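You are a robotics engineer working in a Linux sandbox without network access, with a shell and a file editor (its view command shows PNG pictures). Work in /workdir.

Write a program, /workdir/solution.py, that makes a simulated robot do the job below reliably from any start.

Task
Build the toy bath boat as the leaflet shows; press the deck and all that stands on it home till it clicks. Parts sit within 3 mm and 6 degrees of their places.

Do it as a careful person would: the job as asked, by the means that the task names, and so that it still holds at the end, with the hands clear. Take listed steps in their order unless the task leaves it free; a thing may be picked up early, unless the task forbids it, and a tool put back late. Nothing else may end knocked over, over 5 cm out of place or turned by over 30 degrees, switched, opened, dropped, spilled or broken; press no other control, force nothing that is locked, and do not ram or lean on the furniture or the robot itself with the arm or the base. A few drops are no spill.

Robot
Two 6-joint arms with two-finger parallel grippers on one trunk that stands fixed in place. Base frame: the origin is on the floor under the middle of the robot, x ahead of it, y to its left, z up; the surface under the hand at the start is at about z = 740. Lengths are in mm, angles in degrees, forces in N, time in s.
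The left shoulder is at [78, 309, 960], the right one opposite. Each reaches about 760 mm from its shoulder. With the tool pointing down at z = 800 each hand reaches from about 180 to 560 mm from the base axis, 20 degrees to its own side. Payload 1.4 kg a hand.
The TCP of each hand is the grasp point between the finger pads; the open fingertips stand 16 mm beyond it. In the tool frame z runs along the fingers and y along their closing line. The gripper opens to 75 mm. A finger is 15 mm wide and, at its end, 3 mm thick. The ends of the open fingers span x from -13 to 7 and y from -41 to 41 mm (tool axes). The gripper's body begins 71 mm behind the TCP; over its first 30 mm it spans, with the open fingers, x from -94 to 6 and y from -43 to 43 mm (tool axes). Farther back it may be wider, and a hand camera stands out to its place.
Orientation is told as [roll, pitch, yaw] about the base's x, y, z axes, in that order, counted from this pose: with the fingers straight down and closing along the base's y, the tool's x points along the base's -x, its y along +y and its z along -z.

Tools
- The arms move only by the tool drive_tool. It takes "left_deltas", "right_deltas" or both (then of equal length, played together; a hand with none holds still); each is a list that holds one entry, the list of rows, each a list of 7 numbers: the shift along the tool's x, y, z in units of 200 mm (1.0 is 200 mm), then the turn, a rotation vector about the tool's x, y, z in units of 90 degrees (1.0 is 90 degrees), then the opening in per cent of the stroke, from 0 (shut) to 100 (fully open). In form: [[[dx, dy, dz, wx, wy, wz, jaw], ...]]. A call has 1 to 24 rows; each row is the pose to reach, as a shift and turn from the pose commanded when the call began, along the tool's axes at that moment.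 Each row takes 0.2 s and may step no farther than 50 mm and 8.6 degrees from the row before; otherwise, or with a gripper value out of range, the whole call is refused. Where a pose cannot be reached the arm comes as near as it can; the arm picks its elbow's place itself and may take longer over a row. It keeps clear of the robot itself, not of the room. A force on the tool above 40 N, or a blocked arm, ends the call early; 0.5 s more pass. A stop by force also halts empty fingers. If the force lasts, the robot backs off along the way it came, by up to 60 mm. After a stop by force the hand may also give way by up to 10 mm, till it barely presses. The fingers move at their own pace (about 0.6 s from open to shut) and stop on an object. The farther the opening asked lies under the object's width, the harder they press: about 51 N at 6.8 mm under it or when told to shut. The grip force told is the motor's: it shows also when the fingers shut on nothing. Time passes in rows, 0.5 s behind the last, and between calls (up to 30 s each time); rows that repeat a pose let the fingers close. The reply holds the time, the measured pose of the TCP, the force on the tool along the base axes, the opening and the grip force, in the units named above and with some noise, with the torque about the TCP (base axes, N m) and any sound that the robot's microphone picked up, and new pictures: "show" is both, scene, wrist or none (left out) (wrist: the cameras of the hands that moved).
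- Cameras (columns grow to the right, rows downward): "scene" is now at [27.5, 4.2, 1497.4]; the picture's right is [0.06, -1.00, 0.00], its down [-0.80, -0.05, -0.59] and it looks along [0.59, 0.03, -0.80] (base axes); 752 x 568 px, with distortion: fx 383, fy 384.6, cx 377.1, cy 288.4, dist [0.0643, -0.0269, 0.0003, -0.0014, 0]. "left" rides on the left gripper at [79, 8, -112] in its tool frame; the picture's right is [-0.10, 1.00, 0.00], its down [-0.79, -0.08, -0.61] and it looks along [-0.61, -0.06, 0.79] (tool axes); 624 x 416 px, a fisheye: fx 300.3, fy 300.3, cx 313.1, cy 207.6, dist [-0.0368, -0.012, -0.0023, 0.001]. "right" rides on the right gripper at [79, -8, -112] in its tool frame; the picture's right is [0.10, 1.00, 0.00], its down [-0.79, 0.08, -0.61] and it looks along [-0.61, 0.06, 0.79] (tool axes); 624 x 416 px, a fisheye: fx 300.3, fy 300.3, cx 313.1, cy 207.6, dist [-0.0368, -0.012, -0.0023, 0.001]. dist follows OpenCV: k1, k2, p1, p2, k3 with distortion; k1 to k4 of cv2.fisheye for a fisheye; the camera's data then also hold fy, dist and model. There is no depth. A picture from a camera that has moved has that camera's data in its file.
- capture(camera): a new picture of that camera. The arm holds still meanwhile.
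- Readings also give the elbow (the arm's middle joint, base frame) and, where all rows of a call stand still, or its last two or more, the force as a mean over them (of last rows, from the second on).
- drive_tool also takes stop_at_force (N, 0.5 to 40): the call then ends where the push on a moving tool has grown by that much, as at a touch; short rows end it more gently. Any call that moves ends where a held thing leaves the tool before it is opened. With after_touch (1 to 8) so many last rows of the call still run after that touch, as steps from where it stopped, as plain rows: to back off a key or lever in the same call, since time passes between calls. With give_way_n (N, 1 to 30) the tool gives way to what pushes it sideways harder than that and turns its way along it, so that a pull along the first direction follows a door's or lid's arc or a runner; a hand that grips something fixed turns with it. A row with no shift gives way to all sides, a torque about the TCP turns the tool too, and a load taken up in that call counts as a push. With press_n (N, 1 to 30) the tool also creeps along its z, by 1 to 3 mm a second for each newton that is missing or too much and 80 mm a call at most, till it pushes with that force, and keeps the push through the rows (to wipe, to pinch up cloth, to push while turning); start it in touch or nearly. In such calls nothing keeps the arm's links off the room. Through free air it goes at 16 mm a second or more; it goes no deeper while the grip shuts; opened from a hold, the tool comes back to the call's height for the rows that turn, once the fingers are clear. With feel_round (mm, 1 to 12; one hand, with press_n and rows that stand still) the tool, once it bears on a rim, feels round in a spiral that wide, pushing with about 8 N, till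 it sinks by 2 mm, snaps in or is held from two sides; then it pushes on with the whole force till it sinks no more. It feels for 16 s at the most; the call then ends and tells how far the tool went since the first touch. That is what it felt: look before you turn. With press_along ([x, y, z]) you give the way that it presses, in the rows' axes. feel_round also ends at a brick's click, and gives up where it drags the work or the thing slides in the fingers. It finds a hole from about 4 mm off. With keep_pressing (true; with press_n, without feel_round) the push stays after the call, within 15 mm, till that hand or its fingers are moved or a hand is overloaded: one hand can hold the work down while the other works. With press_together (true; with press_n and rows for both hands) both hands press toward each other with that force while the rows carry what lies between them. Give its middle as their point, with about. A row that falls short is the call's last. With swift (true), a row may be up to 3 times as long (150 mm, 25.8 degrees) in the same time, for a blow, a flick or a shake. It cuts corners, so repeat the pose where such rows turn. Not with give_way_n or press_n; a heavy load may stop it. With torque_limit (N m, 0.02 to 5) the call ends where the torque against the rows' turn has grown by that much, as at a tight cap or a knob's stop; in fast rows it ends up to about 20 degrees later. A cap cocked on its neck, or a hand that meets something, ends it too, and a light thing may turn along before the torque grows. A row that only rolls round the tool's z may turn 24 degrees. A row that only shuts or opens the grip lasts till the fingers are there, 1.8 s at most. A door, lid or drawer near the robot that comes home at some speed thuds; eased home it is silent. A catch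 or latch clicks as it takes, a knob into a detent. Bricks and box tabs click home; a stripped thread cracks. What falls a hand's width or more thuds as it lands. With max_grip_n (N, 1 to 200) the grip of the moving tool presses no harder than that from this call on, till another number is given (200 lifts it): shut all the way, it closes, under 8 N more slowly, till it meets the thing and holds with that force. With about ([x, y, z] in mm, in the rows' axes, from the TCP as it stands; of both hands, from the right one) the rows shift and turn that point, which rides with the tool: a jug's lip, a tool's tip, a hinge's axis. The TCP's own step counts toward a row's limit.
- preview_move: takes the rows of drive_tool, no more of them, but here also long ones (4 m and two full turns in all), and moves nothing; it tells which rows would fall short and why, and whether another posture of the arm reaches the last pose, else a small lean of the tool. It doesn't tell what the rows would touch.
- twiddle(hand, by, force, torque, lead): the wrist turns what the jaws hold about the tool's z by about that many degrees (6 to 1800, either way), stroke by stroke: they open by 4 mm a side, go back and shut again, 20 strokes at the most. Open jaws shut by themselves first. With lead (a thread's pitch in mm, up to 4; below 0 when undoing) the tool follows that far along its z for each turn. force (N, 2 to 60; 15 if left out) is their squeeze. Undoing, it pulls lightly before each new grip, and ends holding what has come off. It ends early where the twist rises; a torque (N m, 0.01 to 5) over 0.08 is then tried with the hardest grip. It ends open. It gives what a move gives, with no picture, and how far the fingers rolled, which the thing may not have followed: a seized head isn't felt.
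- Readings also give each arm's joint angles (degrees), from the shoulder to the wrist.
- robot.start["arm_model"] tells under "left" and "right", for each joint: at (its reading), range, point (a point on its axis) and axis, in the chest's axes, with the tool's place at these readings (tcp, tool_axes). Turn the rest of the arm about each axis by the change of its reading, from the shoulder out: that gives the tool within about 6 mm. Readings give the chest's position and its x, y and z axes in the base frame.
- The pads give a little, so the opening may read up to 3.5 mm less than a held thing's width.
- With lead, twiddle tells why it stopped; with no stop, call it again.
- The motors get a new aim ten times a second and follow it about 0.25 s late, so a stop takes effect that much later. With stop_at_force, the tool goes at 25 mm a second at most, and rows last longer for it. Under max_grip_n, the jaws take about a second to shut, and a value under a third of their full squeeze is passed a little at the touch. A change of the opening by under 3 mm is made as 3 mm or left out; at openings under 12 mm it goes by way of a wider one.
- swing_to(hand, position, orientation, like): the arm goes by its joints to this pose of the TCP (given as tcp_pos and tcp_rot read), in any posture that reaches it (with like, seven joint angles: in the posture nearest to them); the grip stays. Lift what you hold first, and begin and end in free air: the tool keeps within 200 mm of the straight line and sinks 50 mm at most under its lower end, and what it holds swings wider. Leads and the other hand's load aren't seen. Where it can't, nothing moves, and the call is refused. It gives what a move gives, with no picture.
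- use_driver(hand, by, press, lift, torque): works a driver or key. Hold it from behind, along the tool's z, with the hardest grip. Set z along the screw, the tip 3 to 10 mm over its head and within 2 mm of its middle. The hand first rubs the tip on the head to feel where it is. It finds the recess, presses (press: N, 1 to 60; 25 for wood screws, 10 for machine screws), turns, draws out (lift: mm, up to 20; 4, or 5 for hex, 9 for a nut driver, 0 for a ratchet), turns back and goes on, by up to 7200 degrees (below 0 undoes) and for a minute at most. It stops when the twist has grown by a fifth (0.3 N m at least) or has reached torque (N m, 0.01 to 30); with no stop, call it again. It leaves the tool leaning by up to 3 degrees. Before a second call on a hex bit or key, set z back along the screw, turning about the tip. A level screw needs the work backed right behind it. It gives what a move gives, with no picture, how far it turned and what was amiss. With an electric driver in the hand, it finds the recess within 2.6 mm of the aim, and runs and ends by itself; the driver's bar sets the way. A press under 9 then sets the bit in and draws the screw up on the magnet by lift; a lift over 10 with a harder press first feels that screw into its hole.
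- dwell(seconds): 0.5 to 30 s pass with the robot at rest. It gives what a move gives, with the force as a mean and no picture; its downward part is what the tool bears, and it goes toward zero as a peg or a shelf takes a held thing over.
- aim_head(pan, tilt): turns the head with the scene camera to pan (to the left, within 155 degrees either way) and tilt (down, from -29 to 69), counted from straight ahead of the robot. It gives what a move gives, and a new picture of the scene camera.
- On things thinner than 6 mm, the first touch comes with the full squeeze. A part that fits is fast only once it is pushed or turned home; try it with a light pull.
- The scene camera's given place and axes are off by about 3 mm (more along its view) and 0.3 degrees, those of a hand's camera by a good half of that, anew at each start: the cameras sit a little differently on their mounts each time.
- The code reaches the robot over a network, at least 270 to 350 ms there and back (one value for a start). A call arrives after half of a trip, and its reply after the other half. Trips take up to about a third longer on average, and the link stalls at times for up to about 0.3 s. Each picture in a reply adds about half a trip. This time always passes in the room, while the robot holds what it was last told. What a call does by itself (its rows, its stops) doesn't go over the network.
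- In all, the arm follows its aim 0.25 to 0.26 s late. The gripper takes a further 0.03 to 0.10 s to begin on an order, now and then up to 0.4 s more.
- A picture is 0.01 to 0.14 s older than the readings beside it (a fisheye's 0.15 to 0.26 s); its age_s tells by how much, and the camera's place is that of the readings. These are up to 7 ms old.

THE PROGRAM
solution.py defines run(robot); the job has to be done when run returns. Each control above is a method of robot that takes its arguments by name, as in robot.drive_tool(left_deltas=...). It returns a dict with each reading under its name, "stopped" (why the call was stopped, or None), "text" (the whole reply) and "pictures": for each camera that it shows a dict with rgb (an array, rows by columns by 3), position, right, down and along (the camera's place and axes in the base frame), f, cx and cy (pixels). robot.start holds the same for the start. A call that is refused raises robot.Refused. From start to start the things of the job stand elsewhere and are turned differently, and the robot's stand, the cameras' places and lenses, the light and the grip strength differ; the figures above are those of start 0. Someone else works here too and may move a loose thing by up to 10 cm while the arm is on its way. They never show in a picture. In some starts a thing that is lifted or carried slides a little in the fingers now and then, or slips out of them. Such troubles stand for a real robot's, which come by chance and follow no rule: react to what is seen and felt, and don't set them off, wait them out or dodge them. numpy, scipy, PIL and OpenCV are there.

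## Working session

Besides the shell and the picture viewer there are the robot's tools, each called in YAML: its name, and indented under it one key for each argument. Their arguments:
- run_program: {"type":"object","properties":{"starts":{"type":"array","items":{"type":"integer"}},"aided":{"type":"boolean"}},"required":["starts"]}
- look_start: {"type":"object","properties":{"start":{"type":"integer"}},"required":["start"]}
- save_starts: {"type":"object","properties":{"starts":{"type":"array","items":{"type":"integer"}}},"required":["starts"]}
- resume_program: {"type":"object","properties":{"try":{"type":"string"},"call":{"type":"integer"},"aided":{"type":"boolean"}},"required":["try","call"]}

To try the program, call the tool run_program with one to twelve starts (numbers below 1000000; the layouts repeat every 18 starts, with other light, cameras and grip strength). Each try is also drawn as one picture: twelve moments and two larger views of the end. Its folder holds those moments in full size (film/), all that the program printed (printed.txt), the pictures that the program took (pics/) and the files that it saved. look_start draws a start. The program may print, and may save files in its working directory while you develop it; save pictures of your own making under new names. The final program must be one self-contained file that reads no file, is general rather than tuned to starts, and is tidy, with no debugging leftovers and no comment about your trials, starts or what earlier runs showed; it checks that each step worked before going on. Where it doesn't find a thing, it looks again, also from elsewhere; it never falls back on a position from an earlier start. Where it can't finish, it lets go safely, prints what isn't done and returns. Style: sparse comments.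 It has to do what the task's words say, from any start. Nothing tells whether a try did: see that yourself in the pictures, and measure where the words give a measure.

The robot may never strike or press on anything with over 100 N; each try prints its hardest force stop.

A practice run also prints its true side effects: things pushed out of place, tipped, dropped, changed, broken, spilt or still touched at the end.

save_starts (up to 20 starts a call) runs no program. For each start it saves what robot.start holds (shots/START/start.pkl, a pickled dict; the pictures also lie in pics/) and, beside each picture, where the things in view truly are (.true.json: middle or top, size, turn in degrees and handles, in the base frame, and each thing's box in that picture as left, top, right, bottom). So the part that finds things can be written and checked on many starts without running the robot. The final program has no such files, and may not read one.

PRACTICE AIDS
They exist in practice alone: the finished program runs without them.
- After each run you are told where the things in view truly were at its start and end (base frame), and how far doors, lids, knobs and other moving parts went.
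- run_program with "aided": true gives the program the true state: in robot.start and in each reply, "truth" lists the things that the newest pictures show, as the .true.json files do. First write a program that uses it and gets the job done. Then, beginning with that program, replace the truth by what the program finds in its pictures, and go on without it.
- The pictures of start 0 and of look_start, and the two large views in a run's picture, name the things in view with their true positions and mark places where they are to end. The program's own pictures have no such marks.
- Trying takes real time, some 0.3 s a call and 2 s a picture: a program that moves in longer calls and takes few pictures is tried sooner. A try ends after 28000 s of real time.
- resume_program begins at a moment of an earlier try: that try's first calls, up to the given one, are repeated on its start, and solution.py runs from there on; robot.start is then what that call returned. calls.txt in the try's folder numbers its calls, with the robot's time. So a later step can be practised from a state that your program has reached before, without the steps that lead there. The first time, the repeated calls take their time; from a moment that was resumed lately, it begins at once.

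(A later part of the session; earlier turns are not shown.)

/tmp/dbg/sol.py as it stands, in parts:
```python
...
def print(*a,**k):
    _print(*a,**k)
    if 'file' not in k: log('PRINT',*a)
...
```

```bash
cd /workdir; for s in 90003 5 13 16; do echo "=== $s"; grep -E "^(FIT|DONE|REGRIP|WITHDRAW|FAKE|SWALLOWED|PRINT)|!!" runs/042_start$s/log.txt | grep -vE "^DONE|^FIT (ballast|axle|lower|upper)" | cut -c1-170 | awk '/FIT (port|beacon|mast|pennant|deck|roof)/{p=1} /FIT (starb|cabin|aft|fore|wheel)/{p=0} p||/PRINT|pop/' ; done | head -230
```

```text
=== 90003
PRINT Setback: fake balk
PRINT Setback: fake balk
PRINT Setback: fake balk
FIT deck
   !! call 310 None ['heard: snap']
FAKE pop deck
REGRIP deck 320 width 27.0 in hand [0.3 0.1 2.4]
FAKE snap deck
FIT port bollard
   !! call 360 None ['heard: snap']
SWALLOWED snap port bollard
REGRIP port bollard 370 width 13.7 in hand [-0.3  0.6  2.8]
REGRIP port bollard 393 width 13.7 in hand [-0.1  0.7  1.7]
WITHDRAW port bollard 411 False -0.3 0.0  true-est [-6.9  0.8 20.8] tilt 1 yaw 180.0/180
REGRIP port bollard 427 width 13.7 in hand [-1.8  0.7  2.3]
REGRIP port bollard 445 width 13.7 in hand [-2.2  0.9  3. ]
PRINT Setback: something is in the left hand's way
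FIT roof
   !! call 1139 None ['heard: snap']
FAKE pop roof
REGRIP roof 1146 width 43.3 in hand [1.7 0.3 2.4]
FAKE snap roof
PRINT Setback: the beacon is not where it was
FIT beacon
   !! call 1199 None ['heard: snap']
SWALLOWED snap beacon
REGRIP beacon 1209 width 14.1 in hand [0.1 0.2 3.1]
REGRIP beacon 1232 width 14.1 in hand [-0.6  0.6  1. ]
WITHDRAW beacon 1247 False -2.6 None  true-est [-3.7 -6.2 22.5] tilt 1 yaw 180.0/180
REGRIP beacon 1269 width 0.0 in hand [ -2.3 -20.8  80. ]
   !! call 1270 None ['right hand out of reach, approached as far as the arm can: row 9 (row 9: joint 4 at its end (1 is at the shoulder); short by 8.0 mm and 0.0 degrees
FIT mast
   !! call 1352 None ['heard: snap']
SWALLOWED snap mast
REGRIP mast 1363 width 7.8 in hand [0.3 0.2 2.4]
REGRIP mast 1385 width 7.8 in hand [-0.1 -0.5  2.5]
WITHDRAW mast 1401 False -0.7 0.0  true-est [ -8.7 -11.1  20.8] tilt 2 yaw -175.0/-176
   !! call 1412 None ["right hand out of reach, approached as far as the arm can: row 4 (row 4: the arm would meet the robot's body; short by 3.0 mm and 0.0 degrees)"]
   !! call 1414 stopped in row 1 (right hand): the force on the tool passed its limit at 42 N (the readings are from after the stop); the commanded pose is now the measur
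REGRIP mast 1423 width 8.1 in hand [-0.5 -1.2  3.1]
   !! call 1437 None ["right hand out of reach, approached as far as the arm can: row 2 (row 2: the arm would meet the robot's body; short by 7.0 mm and 1.0 degrees)"]
   !! call 1439 stopped in row 1 (right hand): the force on the tool passed its limit at 40 N (the readings are from after the stop); the commanded pose is now the measur
REGRIP mast 1448 width 10.7 in hand [-0.8 -0.2  1.5]
   !! call 1461 None ["right hand out of reach, approached as far as the arm can: row 2 (row 2: the arm would meet the robot's body; short by 4.0 mm and 0.0 degrees)"]
   !! call 1463 stopped in row 1 (right hand): the force on the tool passed its limit at 40 N (the readings are from after the stop); the commanded pose is now the measur
FIT pennant
WITHDRAW pennant 1540 True 30.3 0.562643954804835  true-est [-2.6 -5.3  0.2] tilt 0 yaw -171.0/-171
WITHDRAW pennant 1559 True 30.3 0.6243766014372971  true-est [-3.1 -5.2  0.2] tilt 0 yaw -171.0/-171
WITHDRAW pennant 1576 True 28.9 0.6296009873087697  true-est [-3.1 -4.7  0.2] tilt 0 yaw -171.0/-171
WITHDRAW pennant 1596 True 28.6 0.6946561224935067  true-est [-2.4 -5.3  0.1] tilt 0 yaw -171.0/-171
WITHDRAW pennant 1615 True 32.4 0.6714684649431041  true-est [-3.2 -4.6  0.1] tilt 0 yaw -171.0/-171
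WITHDRAW pennant 1634 True 30.8 0.6737387329286121  true-est [-2.8 -4.7  0.2] tilt 0 yaw -171.0/-171
PRINT Setback: the pennant does not go home
FIT pennant
   !! call 1688 None ['heard: snap']
FAKE pop pennant
REGRIP pennant 1695 width 11.8 in hand [ 0.6 -0.   1.8]
FAKE snap pennant
PRINT Not home: port bollard, beacon, mast
=== 5
PRINT Setback: fake balk
PRINT Setback: fake balk
PRINT Setback: fake balk
FIT deck
   !! call 339 None ['heard: snap']
FAKE pop deck
REGRIP deck 351 width 26.8 in hand [0.8 0.9 1.3]
FAKE snap deck
FIT port bollard
   !! call 393 None ['heard: snap']
SWALLOWED snap port bollard
REGRIP port bollard 403 width 13.5 in hand [0.4 0.6 2. ]
REGRIP port bollard 426 width 13.5 in hand [1.1 0.5 3.7]
WITHDRAW port bollard 442 False -1.6 0.0  true-est [-7.4  1.4 20.7] tilt 2 yaw 178.0/179
REGRIP port bollard 460 width 13.5 in hand [ 1.7 -0.1  1.4]
   !! call 473 stopped in row 5 (left hand): the force on the tool passed its limit at 41 N (the readings are from after the stop); the commanded pose is now the measured
REGRIP port bollard 485 width 13.5 in hand [ 0.9 -1.3  0.7]
   !! call 502 stopped in row 5 (left hand): the force on the tool passed its limit at 43 N (the readings are from after the stop); the commanded pose is now the measured
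FIT roof
   !! call 1082 None ['heard: snap']
FAKE pop roof
REGRIP roof 1091 width 43.2 in hand [3.8 0.2 2.5]
FAKE snap roof
FIT beacon
   !! call 1136 None ['heard: snap']
SWALLOWED snap beacon
REGRIP beacon 1147 width 13.8 in hand [2.1 0.2 2.3]
REGRIP beacon 1167 width 13.8 in hand [2.2 0.5 1.6]
   !! call 1185 stopped in row 1 (right hand): the held thing left the tool; the commanded pose is now the measured one ['stopped in row 1 (right hand): the held thing le
PRINT Setback: the right arm stopped: stopped in row 1 (right hand): the held thing left the tool; the commanded pose is now the measured one
PRINT Setback: no beacon is in sight
PRINT Setback: no beacon is in sight
PRINT Setback: no beacon is in sight
PRINT Setback: no beacon is in sight
PRINT Setback: no beacon is in sight
PRINT Not home: port bollard, beacon, mast, pennant
=== 13
PRINT Setback: fake balk
PRINT Setback: fake balk
PRINT Setback: fake balk
PRINT Setback: the hull is not where it was
FIT deck
   !! call 338 None ['heard: snap']
FAKE pop deck
REGRIP deck 350 width 27.0 in hand [-0.6  2.2  2.6]
FAKE snap deck
FIT port bollard
   !! call 391 None ['heard: snap']
SWALLOWED snap port bollard
REGRIP port bollard 402 width 13.4 in hand [ 0.5 -0.1  1.2]
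REGRIP port bollard 422 width 13.4 in hand [ 0.  -0.4  1.6]
WITHDRAW port bollard 438 False -1.8 0.0  true-est [-2.7  6.1 19.8] tilt 2 yaw 180.0/180
REGRIP port bollard 458 width 13.4 in hand [0.2 0.2 2.5]
REGRIP port bollard 477 width 13.6 in hand [0.8 1.4 3.6]
FIT roof
   !! call 1047 None ['heard: snap']
FAKE pop roof
REGRIP roof 1059 width 43.2 in hand [ 1.3 -0.6  4. ]
FAKE snap roof
FIT beacon
   !! call 1134 None ['heard: snap']
SWALLOWED snap beacon
REGRIP beacon 1146 width 13.6 in hand [-0.1 -0.8  1.8]
REGRIP beacon 1167 width 13.6 in hand [-0.2 -1.   1.9]
WITHDRAW beacon 1182 False -1.9 0.0  true-est [-5.3  1.6 21.3] tilt 1 yaw 176.0/177
REGRIP beacon 1201 width 13.8 in hand [-1.2 -0.5  2.2]
   !! call 1213 stopped in row 6 (right hand): the arm was blocked; the commanded pose is now the measured one ['stopped in row 6 (right hand): the arm was blocked; the c
REGRIP beacon 1222 width 13.8 in hand [-0.9 -1.4  1.5]
   !! call 1235 stopped in row 6 (right hand): the force on the tool passed its limit at 43 N (the readings are from after the stop); the commanded pose is now the measur
FIT mast
   !! call 1283 None ['heard: snap']
SWALLOWED snap mast
REGRIP mast 1292 width 7.6 in hand [-1.  -0.7  2.2]
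REGRIP mast 1312 width 7.6 in hand [-1.1 -0.9  2.8]
WITHDRAW mast 1328 False -0.6 0.003046253418443371  true-est [-6.3 -0.6 22.2] tilt 2 yaw 177.0/177
   !! call 1341 None ["right hand out of reach, approached as far as the arm can: row 4 (row 4: the arm would meet the robot's body; short by 4.0 mm and 0.0 degrees)"]
   !! call 1343 stopped in row 1 (right hand): the force on the tool passed its limit at 40 N (the readings are from after the stop); the commanded pose is now the measur
SWALLOWED snap mast
REGRIP mast 1350 width 7.8 in hand [-1.7 -0.4  2.7]
   !! call 1363 None ["right hand out of reach, approached as far as the arm can: row 1 (row 1: the arm would meet the robot's body; short by 4.0 mm and 1.0 degrees)"]
   !! call 1365 stopped in row 1 (right hand): the force on the tool passed its limit at 40 N (the readings are from after the stop); the commanded pose is now the measur
REGRIP mast 1375 width 10.8 in hand [-1.2  1.1  2. ]
   !! call 1390 None ["right hand out of reach, approached as far as the arm can: row 2 (row 2: the arm would meet the robot's body; short by 5.0 mm and 1.0 degrees)"]
FIT pennant
   !! call 1471 None ['heard: snap']
FAKE pop pennant
REGRIP pennant 1480 width 12.0 in hand [ 0.3 -0.4  2.7]
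FAKE snap pennant
PRINT Not home: port bollard, beacon, mast
=== 16
PRINT Setback: fake balk
PRINT Setback: fake balk
PRINT Setback: fake balk
FIT deck
   !! call 441 None ['heard: snap']
FAKE pop deck
REGRIP deck 452 width 27.0 in hand [-0.1  0.2  2.2]
FAKE snap deck
FIT port bollard
   !! call 494 None ['heard: snap']
SWALLOWED snap port bollard
REGRIP port bollard 507 width 13.7 in hand [0.9 0.5 2.7]
   !! call 520 None ["left hand out of reach, approached as far as the arm can: row 2 (row 2: the arm would meet the robot's body; short by 4.0 mm and 0.0 degrees)"]
   !! call 522 stopped in row 1 (left hand): the force on the tool passed its limit at 40 N (the readings are from after the stop); the commanded pose is now the measured
REGRIP port bollard 533 width 13.7 in hand [2.4 4.6 7.4]
   !! call 539 None ["left hand out of reach, approached as far as the arm can: row 1 (row 1: the arm would meet the robot's body; short by 5.0 mm and 1.0 degrees)"]
WITHDRAW port bollard 544 False -9.1 0.0  true-est [-14.2   7.2  24.8] tilt 3 yaw 180.0/-180
   !! call 552 None ["left hand out of reach, approached as far as the arm can: row 1 (row 1: the arm would meet the robot's body; short by 5.0 mm and 1.0 degrees)"]
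   !! call 555 None ["left hand out of reach, approached as far as the arm can: row 1 (row 1: the arm would meet the robot's body; short by 4.0 mm and 1.0 degrees)"]
REGRIP port bollard 557 width 13.7 in hand [2.  4.4 7.2]
   !! call 563 None ["left hand out of reach, approached as far as the arm can: row 1 (row 1: the arm would meet the robot's body; short by 4.0 mm and 1.0 degrees)"]
   !! call 566 None ["left hand out of reach, approached as far as the arm can: row 1 (row 1: the arm would meet the robot's body; short by 4.0 mm and 1.0 degrees)"]
REGRIP port bollard 568 width 13.7 in hand [1.9 4.8 7.6]
   !! call 574 None ["left hand out of reach, approached as far as the arm can: row 1 (row 1: the arm would meet the robot's body; short by 4.0 mm and 1.0 degrees)"]
PRINT Setback: the bollard is not where it was
FIT roof
   !! call 1108 None ['heard: snap']
FAKE pop roof
REGRIP roof 1117 width 43.3 in hand [-0.7  0.5  1.8]
FAKE snap roof
FIT beacon
   !! call 1163 None ['heard: snap']
SWALLOWED snap beacon
REGRIP beacon 1180 width 14.1 in hand [0.9 0.5 2.1]
REGRIP beacon 1199 width 14.1 in hand [1.6 0.6 2. ]
WITHDRAW beacon 1215 False -4.1 None  true-est [-2.4 -4.3 23.4] tilt 1 yaw -179.0/-180
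   !! call 1226 stopped in row 6 (right hand): the arm was blocked (hand on something outside); the commanded pose is now the measured one ['stopped in row 6 (right hand)
REGRIP beacon 1231 width 14.1 in hand [1.  0.7 2.3]
   !! call 1242 stopped in row 5 (right hand): the force on the tool passed its limit at 41 N (the readings are from after the stop); the commanded pose is now the measur
REGRIP beacon 1249 width 14.1 in hand [1.4 1.3 1.7]
   !! call 1261 stopped in row 5 (right hand): the force on the tool passed its limit at 41 N (the readings are from after the stop); the commanded pose is now the measur
FIT mast
PRINT Setback: the hull is not where it was
FIT mast
   !! call 1343 None ['heard: snap']
SWALLOWED snap mast
REGRIP mast 1350 width 8.1 in hand [-0.2 -0.7  3.2]
REGRIP mast 1371 width 8.1 in hand [ 0.6 -1.1  3.2]
WITHDRAW mast 1387 False -1.2 0.001344749991915295  true-est [ -8.1 -11.2  23.9] tilt 2 yaw -180.0/-179
REGRIP mast 1406 width 8.1 in hand [-0.9 -1.   2.7]
REGRIP mast 1425 width 8.1 in hand [-0.8 -0.6  2.5]
FIT pennant
   !! call 1544 None ['heard: snap']
FAKE pop pennant
REGRIP pennant 1553 width 11.8 in hand [0.3 0.4 2.5]
FAKE snap pennant
PRINT Not home: port bollard, beacon, mast
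```

```bash
cd /workdir; grep -h "out of reach" runs/042_*/log.txt | cut -c1-420 | head -8; echo; grep -l "out of reach" runs/0[1-3]*/log.txt runs/0[23]*/printed.txt; echo; awk '/FIT port bollard/{p=1} p' runs/042_start16/log.txt | grep -vE "^MOVED" | sed -n 1,48p | cut -c1-200
```

```text
   !! call 1341 None ["right hand out of reach, approached as far as the arm can: row 4 (row 4: the arm would meet the robot's body; short by 4.0 mm and 0.0 degrees)"]
   !! call 1363 None ["right hand out of reach, approached as far as the arm can: row 1 (row 1: the arm would meet the robot's body; short by 4.0 mm and 1.0 degrees)"]
   !! call 1390 None ["right hand out of reach, approached as far as the arm can: row 2 (row 2: the arm would meet the robot's body; short by 5.0 mm and 1.0 degrees)"]
   !! call 520 None ["left hand out of reach, approached as far as the arm can: row 2 (row 2: the arm would meet the robot's body; short by 4.0 mm and 0.0 degrees)"]
   !! call 539 None ["left hand out of reach, approached as far as the arm can: row 1 (row 1: the arm would meet the robot's body; short by 5.0 mm and 1.0 degrees)"]
   !! call 552 None ["left hand out of reach, approached as far as the arm can: row 1 (row 1: the arm would meet the robot's body; short by 5.0 mm and 1.0 degrees)"]
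   !! call 555 None ["left hand out of reach, approached as far as the arm can: row 1 (row 1: the arm would meet the robot's body; short by 4.0 mm and 1.0 degrees)"]
   !! call 563 None ["left hand out of reach, approached as far as the arm can: row 1 (row 1: the arm would meet the robot's body; short by 4.0 mm and 1.0 degrees)"]

runs/020_start39/log.txt
runs/031_start214/log.txt
runs/032_start214/log.txt
runs/020_start39/printed.txt
runs/031_start214/printed.txt

FIT port bollard
  look 476 hand hull=0.8 axle=0.4 boll*=0.9  held [ 0.3 -0.1  0.5  0.2  0.  -0.1] sd[0.3 0.2 0.4 0.4 0.6 2.8] true-est [-1.8 -5.2  0. ] tilt 1 yaw 167.0/60
  settle 480 miss 0.7
  look 481 hand hull=0.8 boll*=0.7  held [ 0.3 -0.1  0.5  0.2  0.1 -0.1] sd[0.3 0.2 0.4 0.4 0.6 2.8] true-est [-2.1 -5.3 -0.4] tilt 0 yaw 167.0/60
  settle 481 miss 0.4
  lower 492 left 2.5 F[ 2.5 -1.1  6.3] lead[ -2.3  -0.  -13.9] at[-0.3  0.4  0.8  0.3  0.  -0. ]
  press 493 6 F[ 0.6 -0.7  6.1] lead[ -2.6   5.6 -14.2] at[-1.3 -0.9  0.6  0.4  0.2  0.1]
   !! call 494 None ['heard: snap']
SWALLOWED snap port bollard
  press 494 12 F[ 1.1 -1.9 11.7] lead[ -3.9  14.3 -26.7] at[-1.5 -1.4 -1.2  0.4  0.4  0.1]
  press 495 18 F[-0.4 -2.1 19. ] lead[ -6.4  22.3 -40.8] at[-1.4 -2.  -2.3  0.4  0.5  0.1]
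  press 496 24 F[-0.1 -2.1 24.5] lead[ -8.7  30.8 -53.9] at[-0.5 -2.7 -3.3  0.3  0.5  0.1]
  press 497 30 F[-0.1  1.1 27.6] lead[-11.   38.6 -64.4] at[ 1.2 -4.4 -6.2  0.1  0.4 -0. ]
  press 498 35 F[ 2.2 -1.4 33.4] lead[-14.1  46.3 -73.9] at[ 2.2 -5.4 -9.   0.   0.3 -0. ]
  press 499 1.0 F[ 0.7 -0.9  3.6] lead[ -2.8   5.6 -10.7] at[-0.4 -0.4 -0.6  1.6  1.  -0.1]
  settle 505 miss 0.9
REGRIP port bollard 507 width 13.7 in hand [0.9 0.5 2.7]
  lower 514 left 0.9 F[0.  0.5 4.6] lead[  1.2  -2.5 -10.3] at[-0.1 -0.  -1.2  1.7  1.  -0.1]
  press 515 6 F[ 1.8 -2.1  6.9] lead[ -2.9   7.1 -14. ] at[-0.5 -1.2 -1.6  1.8  1.3 -0.2]
  press 516 12 F[ 1.  -1.4 12.7] lead[ -6.   16.5 -27.4] at[-0.9 -1.9 -2.4  1.8  1.4 -0.2]
  press 517 18 F[ 1.7 -3.4 19. ] lead[ -9.1  26.  -40.7] at[-0.7 -2.4 -3.2  1.9  1.5 -0.2]
  press 518 24 F[-0.3 -1.1 23.5] lead[-11.9  35.9 -52.8] at[ 0.7 -3.  -4.5  1.8  1.5 -0.2]
  press 519 30 F[ 0.3 -1.8 29. ] lead[-15.7  44.7 -63.6] at[ 2.4 -4.8 -6.8  1.7  1.3 -0.3]
   !! call 520 None ["left hand out of reach, approached as far as the arm can: row 2 (row 2: the arm would meet the robot's body; short by 4.0 mm and 0.0 degrees)"]
  press 521 1.0 F[ 1.2 -1.5 29.9] lead[-0.4  1.4 -2.3] at[ 2.9 -5.9 -9.6  1.5  1.2 -0.3]
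   !! call 522 stopped in row 1 (left hand): the force on the tool passed its limit at 40 N (the readings are from after the stop); the commanded pose is now the measured one ['stopped in row 1 (left 
  settle 531 miss 5.0
REGRIP port bollard 533 width 13.7 in hand [2.4 4.6 7.4]
  lower 533 left 1.5 F[ 0.6 -0.9 10.9] lead[ -9.8  12.4 -17.2] at[ 2.9 -5.9 -9.6  1.5  1.2 -0.3]
  press 534 6 F[0.4 0.  9.8] lead[ -3.6   8.9 -14.3] at[ 2.3 -6.1 -9.5  1.3  1.4 -0.2]
  press 535 12 F[ 1.3 -0.4 14.7] lead[ -6.7  17.9 -27.2] at[  2.2  -6.6 -10.1   1.2   1.5  -0.2]
  press 536 18 F[ 0.6 -2.8 21.2] lead[-10.4  27.5 -39.8] at[  2.2  -7.2 -11.2   1.1   1.5  -0.1]
  press 537 24 F[ 0.5 -2.1 27.1] lead[-12.9  36.  -51.5] at[  4.   -9.5 -12.9   0.5   1.   -0.1]
  press 538 30 F[-0.3 -1.2 31.2] lead[-15.4  44.9 -60.7] at[  5.7 -11.  -17.   -0.    0.7  -0.1]
   !! call 539 None ["left hand out of reach, approached as far as the arm can: row 1 (row 1: the arm would meet the robot's body; short by 5.0 mm and 1.0 degrees)"]
  press 540 1.0 F[ 0.1 -0.4 30.8] lead[-0.4  1.3 -2.3] at[  5.7 -11.  -17.   -0.    0.7  -0.1]
  look 543 hand hull=0.0 axle=0.0 deck=0.0 boll*=0.0  held [ 2.4  4.6  7.4 -1.4  0.7  0.1] sd[1.5 0.3 1.5 0.7 2.  0.7] true-est [ 0.1 -9.9  7.6] tilt 2 yaw 168.0/60
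WITHDRAW port bollard 544 False -9.1 0.0  true-est [-14.2   7.2  24.8] tilt 3 yaw 180.0/-180
  lower 546 left 1.4 F[ 0.6 -0.4  6.7] lead[  0.8   0.1 -12. ] at[  7.7 -10.3  -9.3  -0.1   0.4  -0.3]
  press 547 6 F[-1.1  0.6  6.2] lead[ -2.2   7.4 -13.6] at[  7.7 -10.9  -9.5  -0.2   0.5  -0.3]
  press 548 12 F[ 0.9 -0.4 12.8] lead[ -4.6  16.  -26.5] at[  8.1 -11.2 -10.1  -0.3   0.7  -0.3]
  press 549 18 F[ 0.  -2.1 17.4] lead[ -7.9  24.4 -39.1] at[  8.3 -11.6 -10.9  -0.3   0.7  -0.3]
  press 550 24 F[ 1.  -1.5 23.4] lead[-10.9  33.4 -51.2] at[  8.9 -12.1 -11.9  -0.4   0.6  -0.4]
  press 551 30 F[-0.7  0.  28.2] lead[-13.1  41.  -61.1] at[ 10.6 -14.3 -14.7  -0.8   0.3  -0.4]
   !! call 552 None ["left hand out of reach, approached as far as the arm can: row 1 (row 1: the arm would meet the robot's body; short by 5.0 mm and 1.0 degrees)"]
  press 553 1.0 F[-0.6  0.1 28.5] lead[-0.3  1.2 -2.3] at[ 10.6 -14.3 -14.6  -0.8   0.3  -0.4]
   !! call 555 None ["left hand out of reach, approached as far as the arm can: row 1 (row 1: the arm would meet the robot's body; short by 4.0 mm and 1.0 degrees)"]
REGRIP port bollard 557 width 13.7 in hand [2.  4.4 7.2]
```

```bash
cd /workdir; awk '/WITHDRAW beacon/{p=1} p' runs/042_start90003/log.txt | grep -vE "^MOVED" | sed -n 1,24p | cut -c1-220; echo; grep -B12 "in the left hand's way" runs/042_start90003/log.txt | grep -v ^MOVED | cut -c1-220;  echo; grep -B8 "beacon is not where" runs/042_start90003/log.txt | grep -v ^MOVED | cut -c1-220; echo; awk '/FIT pennant/{p=1} p' runs/042_start90003/log.txt | grep -vE "^MOVED" | sed -n 1,24p | cut -c1-220; echo; grep -B6 -A3 "fake balk" runs/042_start90003/log.txt | grep -v ^MOVED | cut -c1-200 | head -40
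```

```text
WITHDRAW beacon 1247 False -2.6 None  true-est [-3.7 -6.2 22.5] tilt 1 yaw 180.0/180
  lower 1252 left 1.1 F[1.2 0.1 5.1] lead[  0.7   0.3 -10.4] at[ 0.7 -1.  -3.1  1.2  1.3  1.6]
  press 1253 6 F[-2.9 -1.   4.6] lead[ -0.6  -4.2 -14.4] at[ 0.4 -0.4 -3.8  1.5  1.1  1.6]
  press 1254 12 F[-0.5  0.1 11.8] lead[ -0.5  -9.6 -29.2] at[ 0.4 -0.4 -4.5  1.8  1.   1.7]
  press 1255 18 F[-0.7 -0.9 16.5] lead[ -0.9 -14.6 -43.7] at[ 0.5 -0.5 -5.4  2.   0.9  1.8]
  press 1256 24 F[ 0.1 -0.4 22.7] lead[ -1.3 -20.1 -58.2] at[ 1.1 -1.  -6.3  2.1  0.9  1.9]
  press 1257 30 F[ 0.3 -0.8 28.4] lead[ -2.3 -23.9 -70.7] at[ 2.1  0.7 -8.9  2.6  0.4  2. ]
  press 1258 39 F[-1.1 -1.9 35.8] lead[ -3.9 -32.  -89.6] at[  2.5   1.9 -13.3   3.2   0.1   2.2]
  press 1259 1.0 F[-1.2 -1.6 -3.7] lead[ -2.4 -12.8 -80.6] at[  1.8 -14.   64.3  -4.6  -0.1   1.9]
  settle 1268 miss 80.1
REGRIP beacon 1269 width 0.0 in hand [ -2.3 -20.8  80. ]
  lower 1269 left 66.0 F[1.8 1.1 1.4] lead[ -2.4  -3.9 -92. ] at[  1.8 -14.   64.3  -4.6  -0.1   1.9]
   !! call 1270 None ['right hand out of reach, approached as far as the arm can: row 9 (row 9: joint 4 at its end (1 is at the shoulder); short by 8.0 mm and 0.0 degrees)']
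  look 1274 hand axle=0.0 deck=0.0 ring=0.0 ring=0.0 cabi=0.0 stac=0.2 stac=0.0 roof=0.1 
DONE beacon support None  true-est [-6.1 32.9 -1.3] tilt 0 yaw 101.0/179 hull  true-est [-4.8 32.8 -0.5] tilt 0 yaw -176.0/180
STEP mast call 1274 t 2184.5
  look 1277 scene hull=0.0 axle=0.2 deck=0.1 boll=0.4 boll=0.0 ring=0.0 ring=0.1 cabi=0.1 stac=0.3 stac=0.3 whee=0.0 roof=0.1 beac=0.2 
  found 1277 hull [327.1  35.9 760. ] up [ 0. -0.  1.] support 0.82  true-est [-3.1 -2.9  0. ] tilt 0 yaw -176.0/-176
INSPECT mast call 1277 [612.5 -72.4 794.9]
  look 1279 hand  
  found 1279 mast [612.2 -72.5 794.9] up [-0. -0.  1.] support 0.68  true-est [-4.2 -3.5  0.1] tilt 0 yaw -81.0/103
PICK mast call 1279 t=2203.6 right at[612.2 -72.5 794.9] z-axis[ 0.6  0.2 -0.8] q[23. 56. 70. 14. 91.  1.] hold(0, 0, 46) pad(0.0, 0.0, 5.5) open 21.4 -> [ 350. -160.  740.] up[0. 0. 1.] q[ 40.  26. 122.  34. 130.  93.]
  look 1281 hand  
  settle 1283 miss 1.2

  settle 840 miss 0.5
  lower 847 left 3.0 F[ 1.6 -0.7  0.3] lead[-4.8  0.3 -9.1] 
  look 852 scene hull=0.8 boll=0.1 boll=0.1 
  found 852 stack [706.2  96.2 748.9] up [ 1.   0.1 -0. ] support 0.9  true-est [-4.2 -4.2  0.1] tilt 90 yaw -42.0/137
INSPECT stack call 852 [706.2  96.2 748.9]
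  look 854 hand  
  found 854 stack [706.6  98.9 748.9] up [ 1.   0.1 -0. ] support 0.64  true-est [-4.6 -6.9  0.1] tilt 90 yaw -42.0/136
PICK stack call 854 t=1486.4 left at[706.6  98.9 748.9] z-axis[ 0.7  0.2 -0.7] q[ 20.  77.  43.  18. 116.  68.] hold(0, 0, 24) pad(4.9, 0.0, 14.0) open 24.0 -> [310.  260.  748.9] up[ 1.   0.1 -0. ] q[ -2.  45. 107.  60.
  look 856 hand  
  settle 858 miss 1.4
  look 859 hand  
  settle 868 miss 11.4
PRINT Setback: something is in the left hand's way

DONE roof support 0.6625663344327893  true-est [-2.8 -4.4 -1. ] tilt 0 yaw -1.0/179 hull  true-est [-1.7 -4.4 -0.7] tilt 0 yaw 180.0/180
STEP beacon call 1149 t 1979.3
  look 1152 scene hull=0.8 boll=0.1 boll=0.1 stac=0.5 
INSPECT beacon call 1152 [ 586.3 -261.   748.7]
  look 1154 hand  
  found 1154 beacon [ 585.9 -261.   748.6] up [0. 0. 1.] support 1.0  true-est [-4.9 -3.   0.4] tilt 0 yaw -166.0/-16
PICK beacon call 1154 t=1994.3 right at[ 585.9 -261.   748.6] z-axis[ 0.  0. -1.] q[  9.  72.  42.  65.  90. -96.] hold(0, 0, 8.3) pad(0.4, 0.0, 10.5) open 27.0 -> [322.8   0.4 852.3] up[ 0. -0.  1.] q[44. 38. 78. 64. 90
  look 1156 hand hull=0.9 beac=0.0 
PRINT Setback: the beacon is not where it was

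FIT pennant
  look 1523 hand hull=0.5 penn*=0.8  held [-0.7 -0.  -1.3  0.2 -0.4  0.7] sd[0.3 0.1 0.4 0.4 0.5 0.3] true-est [-1.1 -4.2 -0.5] tilt 0 yaw -174.0/-174
  settle 1526 miss 1.1
  look 1527 hand hull=0.6 penn*=0.8  held [-0.7 -0.  -1.4  0.2 -0.4  0.7] sd[0.3 0.1 0.4 0.4 0.5 0.3] true-est [-1.2 -4.7 -0.8] tilt 0 yaw -173.0/-173
  settle 1530 miss 0.6
  lower 1536 left 11.7 F[-1.2 -3.9  4.2] lead[-0.3  0.9 -9.8] at[ 0.4 -0.2  9.7 -0.   0.1  0.1]
  press 1537 6 F[0.6 1.  5.3] lead[  0.6  -3.2 -14.4] at[-0.5  1.3  9.9 -0.   0.5  0.1]
  press 1538 12 F[-0.7  0.6 11.7] lead[  1.5  -9.1 -26.9] at[-1.4  2.   8.5  0.2  0.5  0. ]
  press 1539 1.0 F[-0.3 -0.2 -0.4] lead[ 1.9 -1.2 -4.4] at[ 0.2  1.2 10.5 -0.   0.3  0.1]
WITHDRAW pennant 1540 True 30.3 0.562643954804835  true-est [-2.6 -5.3  0.2] tilt 0 yaw -171.0/-171
  look 1542 hand hull=0.6 penn*=0.8  held [-0.7 -0.1 -1.4  0.3 -0.4  0.8] sd[0.3 0.1 0.4 0.4 0.4 0.3] true-est [-1.7 -4.5 -0.5] tilt 0 yaw -173.0/-173
  settle 1545 miss 1.0
  look 1546 hand hull=0.6 penn*=0.8  held [-0.7 -0.1 -1.4  0.4 -0.5  0.8] sd[0.3 0.1 0.4 0.4 0.4 0.2] true-est [-2.  -4.6 -1. ] tilt 0 yaw -173.0/-173
  settle 1550 miss 0.6
  lower 1555 left 11.4 F[-2.7 -3.3  3.9] lead[-0.4 -1.8 -9. ] at[ 0.4 -1.5  9.5 -0.4  0.2  0.1]
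  press 1556 6 F[1.7 1.5 5.9] lead[  1.2  -4.4 -14.4] at[ 0.1 -1.   9.5 -0.4  0.4  0.1]
  press 1557 12 F[ 1.4  2.1 11.9] lead[  2.   -9.7 -27.4] at[-0.4 -0.3  8.5 -0.   0.7 -0. ]
  press 1558 1.0 F[3.  4.6 0.3] lead[-0.7 -0.4 -4.2] at[-1.1  0.1 10.2 -0.4  0.6 -0.2]
WITHDRAW pennant 1559 True 30.3 0.6243766014372971  true-est [-3.1 -5.2  0.2] tilt 0 yaw -171.0/-171
  look 1561 hand hull=0.5 penn*=0.8  held [-0.7 -0.1 -1.4  0.4 -0.4  0.9] sd[0.3 0.1 0.4 0.3 0.4 0.2] true-est [-2.1 -3.8 -1.3] tilt 0 yaw -173.0/-173
  settle 1564 miss 0.8
  look 1565 hand hull=0.6 penn*=0.8  held [-0.7 -0.1 -1.4  0.5 -0.4  0.9] sd[0.2 0.1 0.4 0.3 0.4 0.2] true-est [-1.4 -3.8 -0.9] tilt 0 yaw -173.0/-173
  settle 1567 miss 0.3
  lower 1572 left 11.7 F[1.9 2.7 5.9] lead[-0.4 -0.5 -9.4] at[-0.2  0.5  9.8 -0.2  0.1 -0.1]

  look 28 hand hull=0.9 
  settle 30 miss 1.5
  look 31 hand hull=0.8 
  settle 34 miss 0.5
  look 37 hand cabi*=0.8  held [-0.1 -0.2 -0.2  0.2  0.1 -0.2] sd[0.2 0.2 0.3 0.4 0.5 0.3] true-est [-3.  -3.1 -0.5] tilt 0 yaw -80.0/-80
  width 39.2
PRINT Setback: fake balk
PRINT Setback: fake balk
PRINT Setback: fake balk
  lower 83 left 0.2 F[-1.  -0.1  3.8] lead[-0.5  0.  -4.7] 
  look 86 hand hull=1.0 
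  look 88 scene hull=0.8 
```

```bash
cd /workdir; awk '/FIT pennant/{p=1} p' runs/042_start90003/log.txt | grep -vE "^MOVED|press|settle" | sed -n 1,60p | cut -c1-220; grep -B3 "DONE mast" runs/042_start90003/log.txt | cut -c1-220; python - <<'EOF'
import cv2,numpy as np
a=cv2.imread('runs/042_start90003/ov/1527.jpg'); 
import glob
fs=sorted(glob.glob('runs/042_start90003/ov/16[6-9]*.jpg')); print(fs)
b=cv2.imread(fs[-3])
cv2.imwrite('/tmp/a.png',np.hstack([a[100:800,300:950],b[100:800,300:950]]))
EOF
```

```text
FIT pennant
  look 1523 hand hull=0.5 penn*=0.8  held [-0.7 -0.  -1.3  0.2 -0.4  0.7] sd[0.3 0.1 0.4 0.4 0.5 0.3] true-est [-1.1 -4.2 -0.5] tilt 0 yaw -174.0/-174
  look 1527 hand hull=0.6 penn*=0.8  held [-0.7 -0.  -1.4  0.2 -0.4  0.7] sd[0.3 0.1 0.4 0.4 0.5 0.3] true-est [-1.2 -4.7 -0.8] tilt 0 yaw -173.0/-173
  lower 1536 left 11.7 F[-1.2 -3.9  4.2] lead[-0.3  0.9 -9.8] at[ 0.4 -0.2  9.7 -0.   0.1  0.1]
WITHDRAW pennant 1540 True 30.3 0.562643954804835  true-est [-2.6 -5.3  0.2] tilt 0 yaw -171.0/-171
  look 1542 hand hull=0.6 penn*=0.8  held [-0.7 -0.1 -1.4  0.3 -0.4  0.8] sd[0.3 0.1 0.4 0.4 0.4 0.3] true-est [-1.7 -4.5 -0.5] tilt 0 yaw -173.0/-173
  look 1546 hand hull=0.6 penn*=0.8  held [-0.7 -0.1 -1.4  0.4 -0.5  0.8] sd[0.3 0.1 0.4 0.4 0.4 0.2] true-est [-2.  -4.6 -1. ] tilt 0 yaw -173.0/-173
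  lower 1555 left 11.4 F[-2.7 -3.3  3.9] lead[-0.4 -1.8 -9. ] at[ 0.4 -1.5  9.5 -0.4  0.2  0.1]
WITHDRAW pennant 1559 True 30.3 0.6243766014372971  true-est [-3.1 -5.2  0.2] tilt 0 yaw -171.0/-171
  look 1561 hand hull=0.5 penn*=0.8  held [-0.7 -0.1 -1.4  0.4 -0.4  0.9] sd[0.3 0.1 0.4 0.3 0.4 0.2] true-est [-2.1 -3.8 -1.3] tilt 0 yaw -173.0/-173
  look 1565 hand hull=0.6 penn*=0.8  held [-0.7 -0.1 -1.4  0.5 -0.4  0.9] sd[0.2 0.1 0.4 0.3 0.4 0.2] true-est [-1.4 -3.8 -0.9] tilt 0 yaw -173.0/-173
  lower 1572 left 11.7 F[1.9 2.7 5.9] lead[-0.4 -0.5 -9.4] at[-0.2  0.5  9.8 -0.2  0.1 -0.1]
WITHDRAW pennant 1576 True 28.9 0.6296009873087697  true-est [-3.1 -4.7  0.2] tilt 0 yaw -171.0/-171
  look 1578 hand hull=0.6 penn*=0.8  held [-0.7 -0.1 -1.4  0.5 -0.4  0.9] sd[0.2 0.1 0.4 0.3 0.4 0.2] true-est [-0.8 -4.5 -0.9] tilt 1 yaw -173.0/-173
  look 1582 hand hull=0.7 penn*=0.8  held [-0.7 -0.1 -1.4  0.6 -0.5  1. ] sd[0.2 0.1 0.3 0.3 0.4 0.2] true-est [-0.9 -4.6 -1.4] tilt 1 yaw -172.0/-172
  lower 1592 left 11.4 F[2.  1.7 5.6] lead[ -1.9  -1.2 -10.4] at[-0.7 -1.9  9.5 -0.4  0.4  0. ]
WITHDRAW pennant 1596 True 28.6 0.6946561224935067  true-est [-2.4 -5.3  0.1] tilt 0 yaw -171.0/-171
  look 1598 hand hull=0.6 penn*=0.9  held [-0.7 -0.1 -1.5  0.6 -0.5  1. ] sd[0.2 0.1 0.3 0.3 0.4 0.2] true-est [-1.5 -4.2 -1.5] tilt 1 yaw -172.0/-172
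  look 1602 hand hull=0.7 penn*=0.9  held [-0.7 -0.1 -1.5  0.7 -0.5  1. ] sd[0.2 0.1 0.3 0.3 0.3 0.2] true-est [-1.8 -3.7 -0.4] tilt 1 yaw -172.0/-172
  lower 1611 left 11.8 F[ 1.4 -0.3  3.8] lead[ -0.7  -1.2 -10.4] at[ 1.7 -0.4  9.8 -0.3  0.3 -0.1]
WITHDRAW pennant 1615 True 32.4 0.6714684649431041  true-est [-3.2 -4.6  0.1] tilt 0 yaw -171.0/-171
  look 1617 hand hull=0.6 penn*=0.8  held [-0.7 -0.1 -1.5  0.7 -0.4  1. ] sd[0.2 0.1 0.3 0.3 0.3 0.2] true-est [-1.4 -4.4 -1.3] tilt 0 yaw -173.0/-173
  look 1622 hand hull=0.7 penn*=0.8  held [-0.6 -0.1 -1.5  0.7 -0.4  1.1] sd[0.2 0.1 0.3 0.3 0.3 0.2] true-est [-1.9 -4.  -0.8] tilt 0 yaw -172.0/-173
  lower 1630 left 11.5 F[1.7 2.1 6.9] lead[  0.9   0.5 -10.4] at[-1.  -0.3  9.5 -0.1  0.  -0.1]
WITHDRAW pennant 1634 True 30.8 0.6737387329286121  true-est [-2.8 -4.7  0.2] tilt 0 yaw -171.0/-171
PRINT Setback: the pennant does not go home
  look 1637 hand hull=0.9 penn*=0.9  held [-0.7 -0.1 -1.5  0.8 -0.5  1. ] sd[0.2 0.1 0.3 0.3 0.3 0.2] true-est [-2.9 -3.4  0.3] tilt 1 yaw -142.0/-143
  lower 1645 left 1.2 F[-1.3  0.2  5.2] lead[-2.2 -1.7 -9.9] at[ -98.2  167.7 -128.1   -0.5    0.    29.9]
  look 1648 hand hull=0.9 
STEP pennant call 1650 t 2722.8
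  look 1651 scene hull=0.8 boll=0.2 boll=0.1 stac=0.5 
INSPECT pennant call 1651 [ 389.7 -119.9  750.5]
  look 1654 hand hull=1.0 
  rivals pennant ['0.90/1.00/0', '0.75/4.49/180']
  found 1654 pennant [ 390.  -119.8  750.5] up [-0. -0.  1.] support 0.99  true-est [-3.  -3.2 -0.5] tilt 0 yaw -142.0/-142
PICK pennant call 1654 t=2730.9 right at[ 390.  -119.8  750.5] z-axis[ 0.  0. -1.] q[29. 44. 97. 40. 90. -8.] hold(0, 0, 14) pad(0.0, 0.0, 5.5) open 24.0 -> [256.9  19.  866.3] up[-0.  0.  1.] q[54. 32. 85. 63. 90. 45.]
  look 1656 hand hull=1.0 
  look 1659 hand hull=0.9 
  look 1665 hand hull=0.9 mast=0.5 penn*=0.7  held [ 0.7 -0.   0.1 -0.  -0.2  0.7] sd[0.3 0.2 0.4 0.4 0.5 0.4] true-est [-3.4 -3.3  0.7] tilt 0 yaw -143.0/-143
  width 11.8
FIT pennant
  look 1669 hand hull=0.6 penn*=0.9  held [ 0.7 -0.1  0.1  0.1 -0.1  0.8] sd[0.3 0.1 0.4 0.4 0.5 0.3] true-est [-1.4 -4.  -0.7] tilt 0 yaw -171.0/-171
  look 1673 hand hull=0.6 penn*=0.9  held [ 0.7 -0.1  0.1  0.2 -0.2  0.8] sd[0.3 0.1 0.4 0.4 0.5 0.3] true-est [-1.3 -4.4 -0.6] tilt 0 yaw -171.0/-171
  lower 1686 left 2.3 F[1.7 1.7 6. ] lead[ -0.5   1.1 -10. ] at[ 0.2  0.3  0.8 -0.2  0.3 -0.1]
   !! call 1688 None ['heard: snap']
FAKE pop pennant
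REGRIP pennant 1695 width 11.8 in hand [ 0.6 -0.   1.8]
FAKE snap pennant
  look 1698 hand hull=0.6 boll=0.5 
DONE pennant support 0.8355277155533661  true-est [-1.7 -4.1 -0. ] tilt 0 yaw -171.0/-170 hull  true-est [-2.5 -4.2 -0.1] tilt 0 yaw -171.0/-171
PRINT Not home: port bollard, beacon, mast
cpu 313.142657048
MOVED stack call 1467 to [371.  33. 834.] from [365.  31. 854.]
MOVED deck call 1467 to [326.  26. 790.] from [319.  26. 811.]
  look 1467 hand hull=0.0 axle=0.0 deck=0.0 boll=0.0 boll=0.0 cabi=0.0 whee=0.5 beac=0.1 mast=0.0 
DONE mast support 0.010939394445785804  true-est [  0.2 -14.4   0. ] tilt 0 yaw -85.0/-175 hull  true-est [-1.7 -9.8 -0.2] tilt 0 yaw -171.0/-175
['runs/042_start90003/ov/1665.jpg', 'runs/042_start90003/ov/1669.jpg', 'runs/042_start90003/ov/1673.jpg', 'runs/042_start90003/ov/1698.jpg']
```

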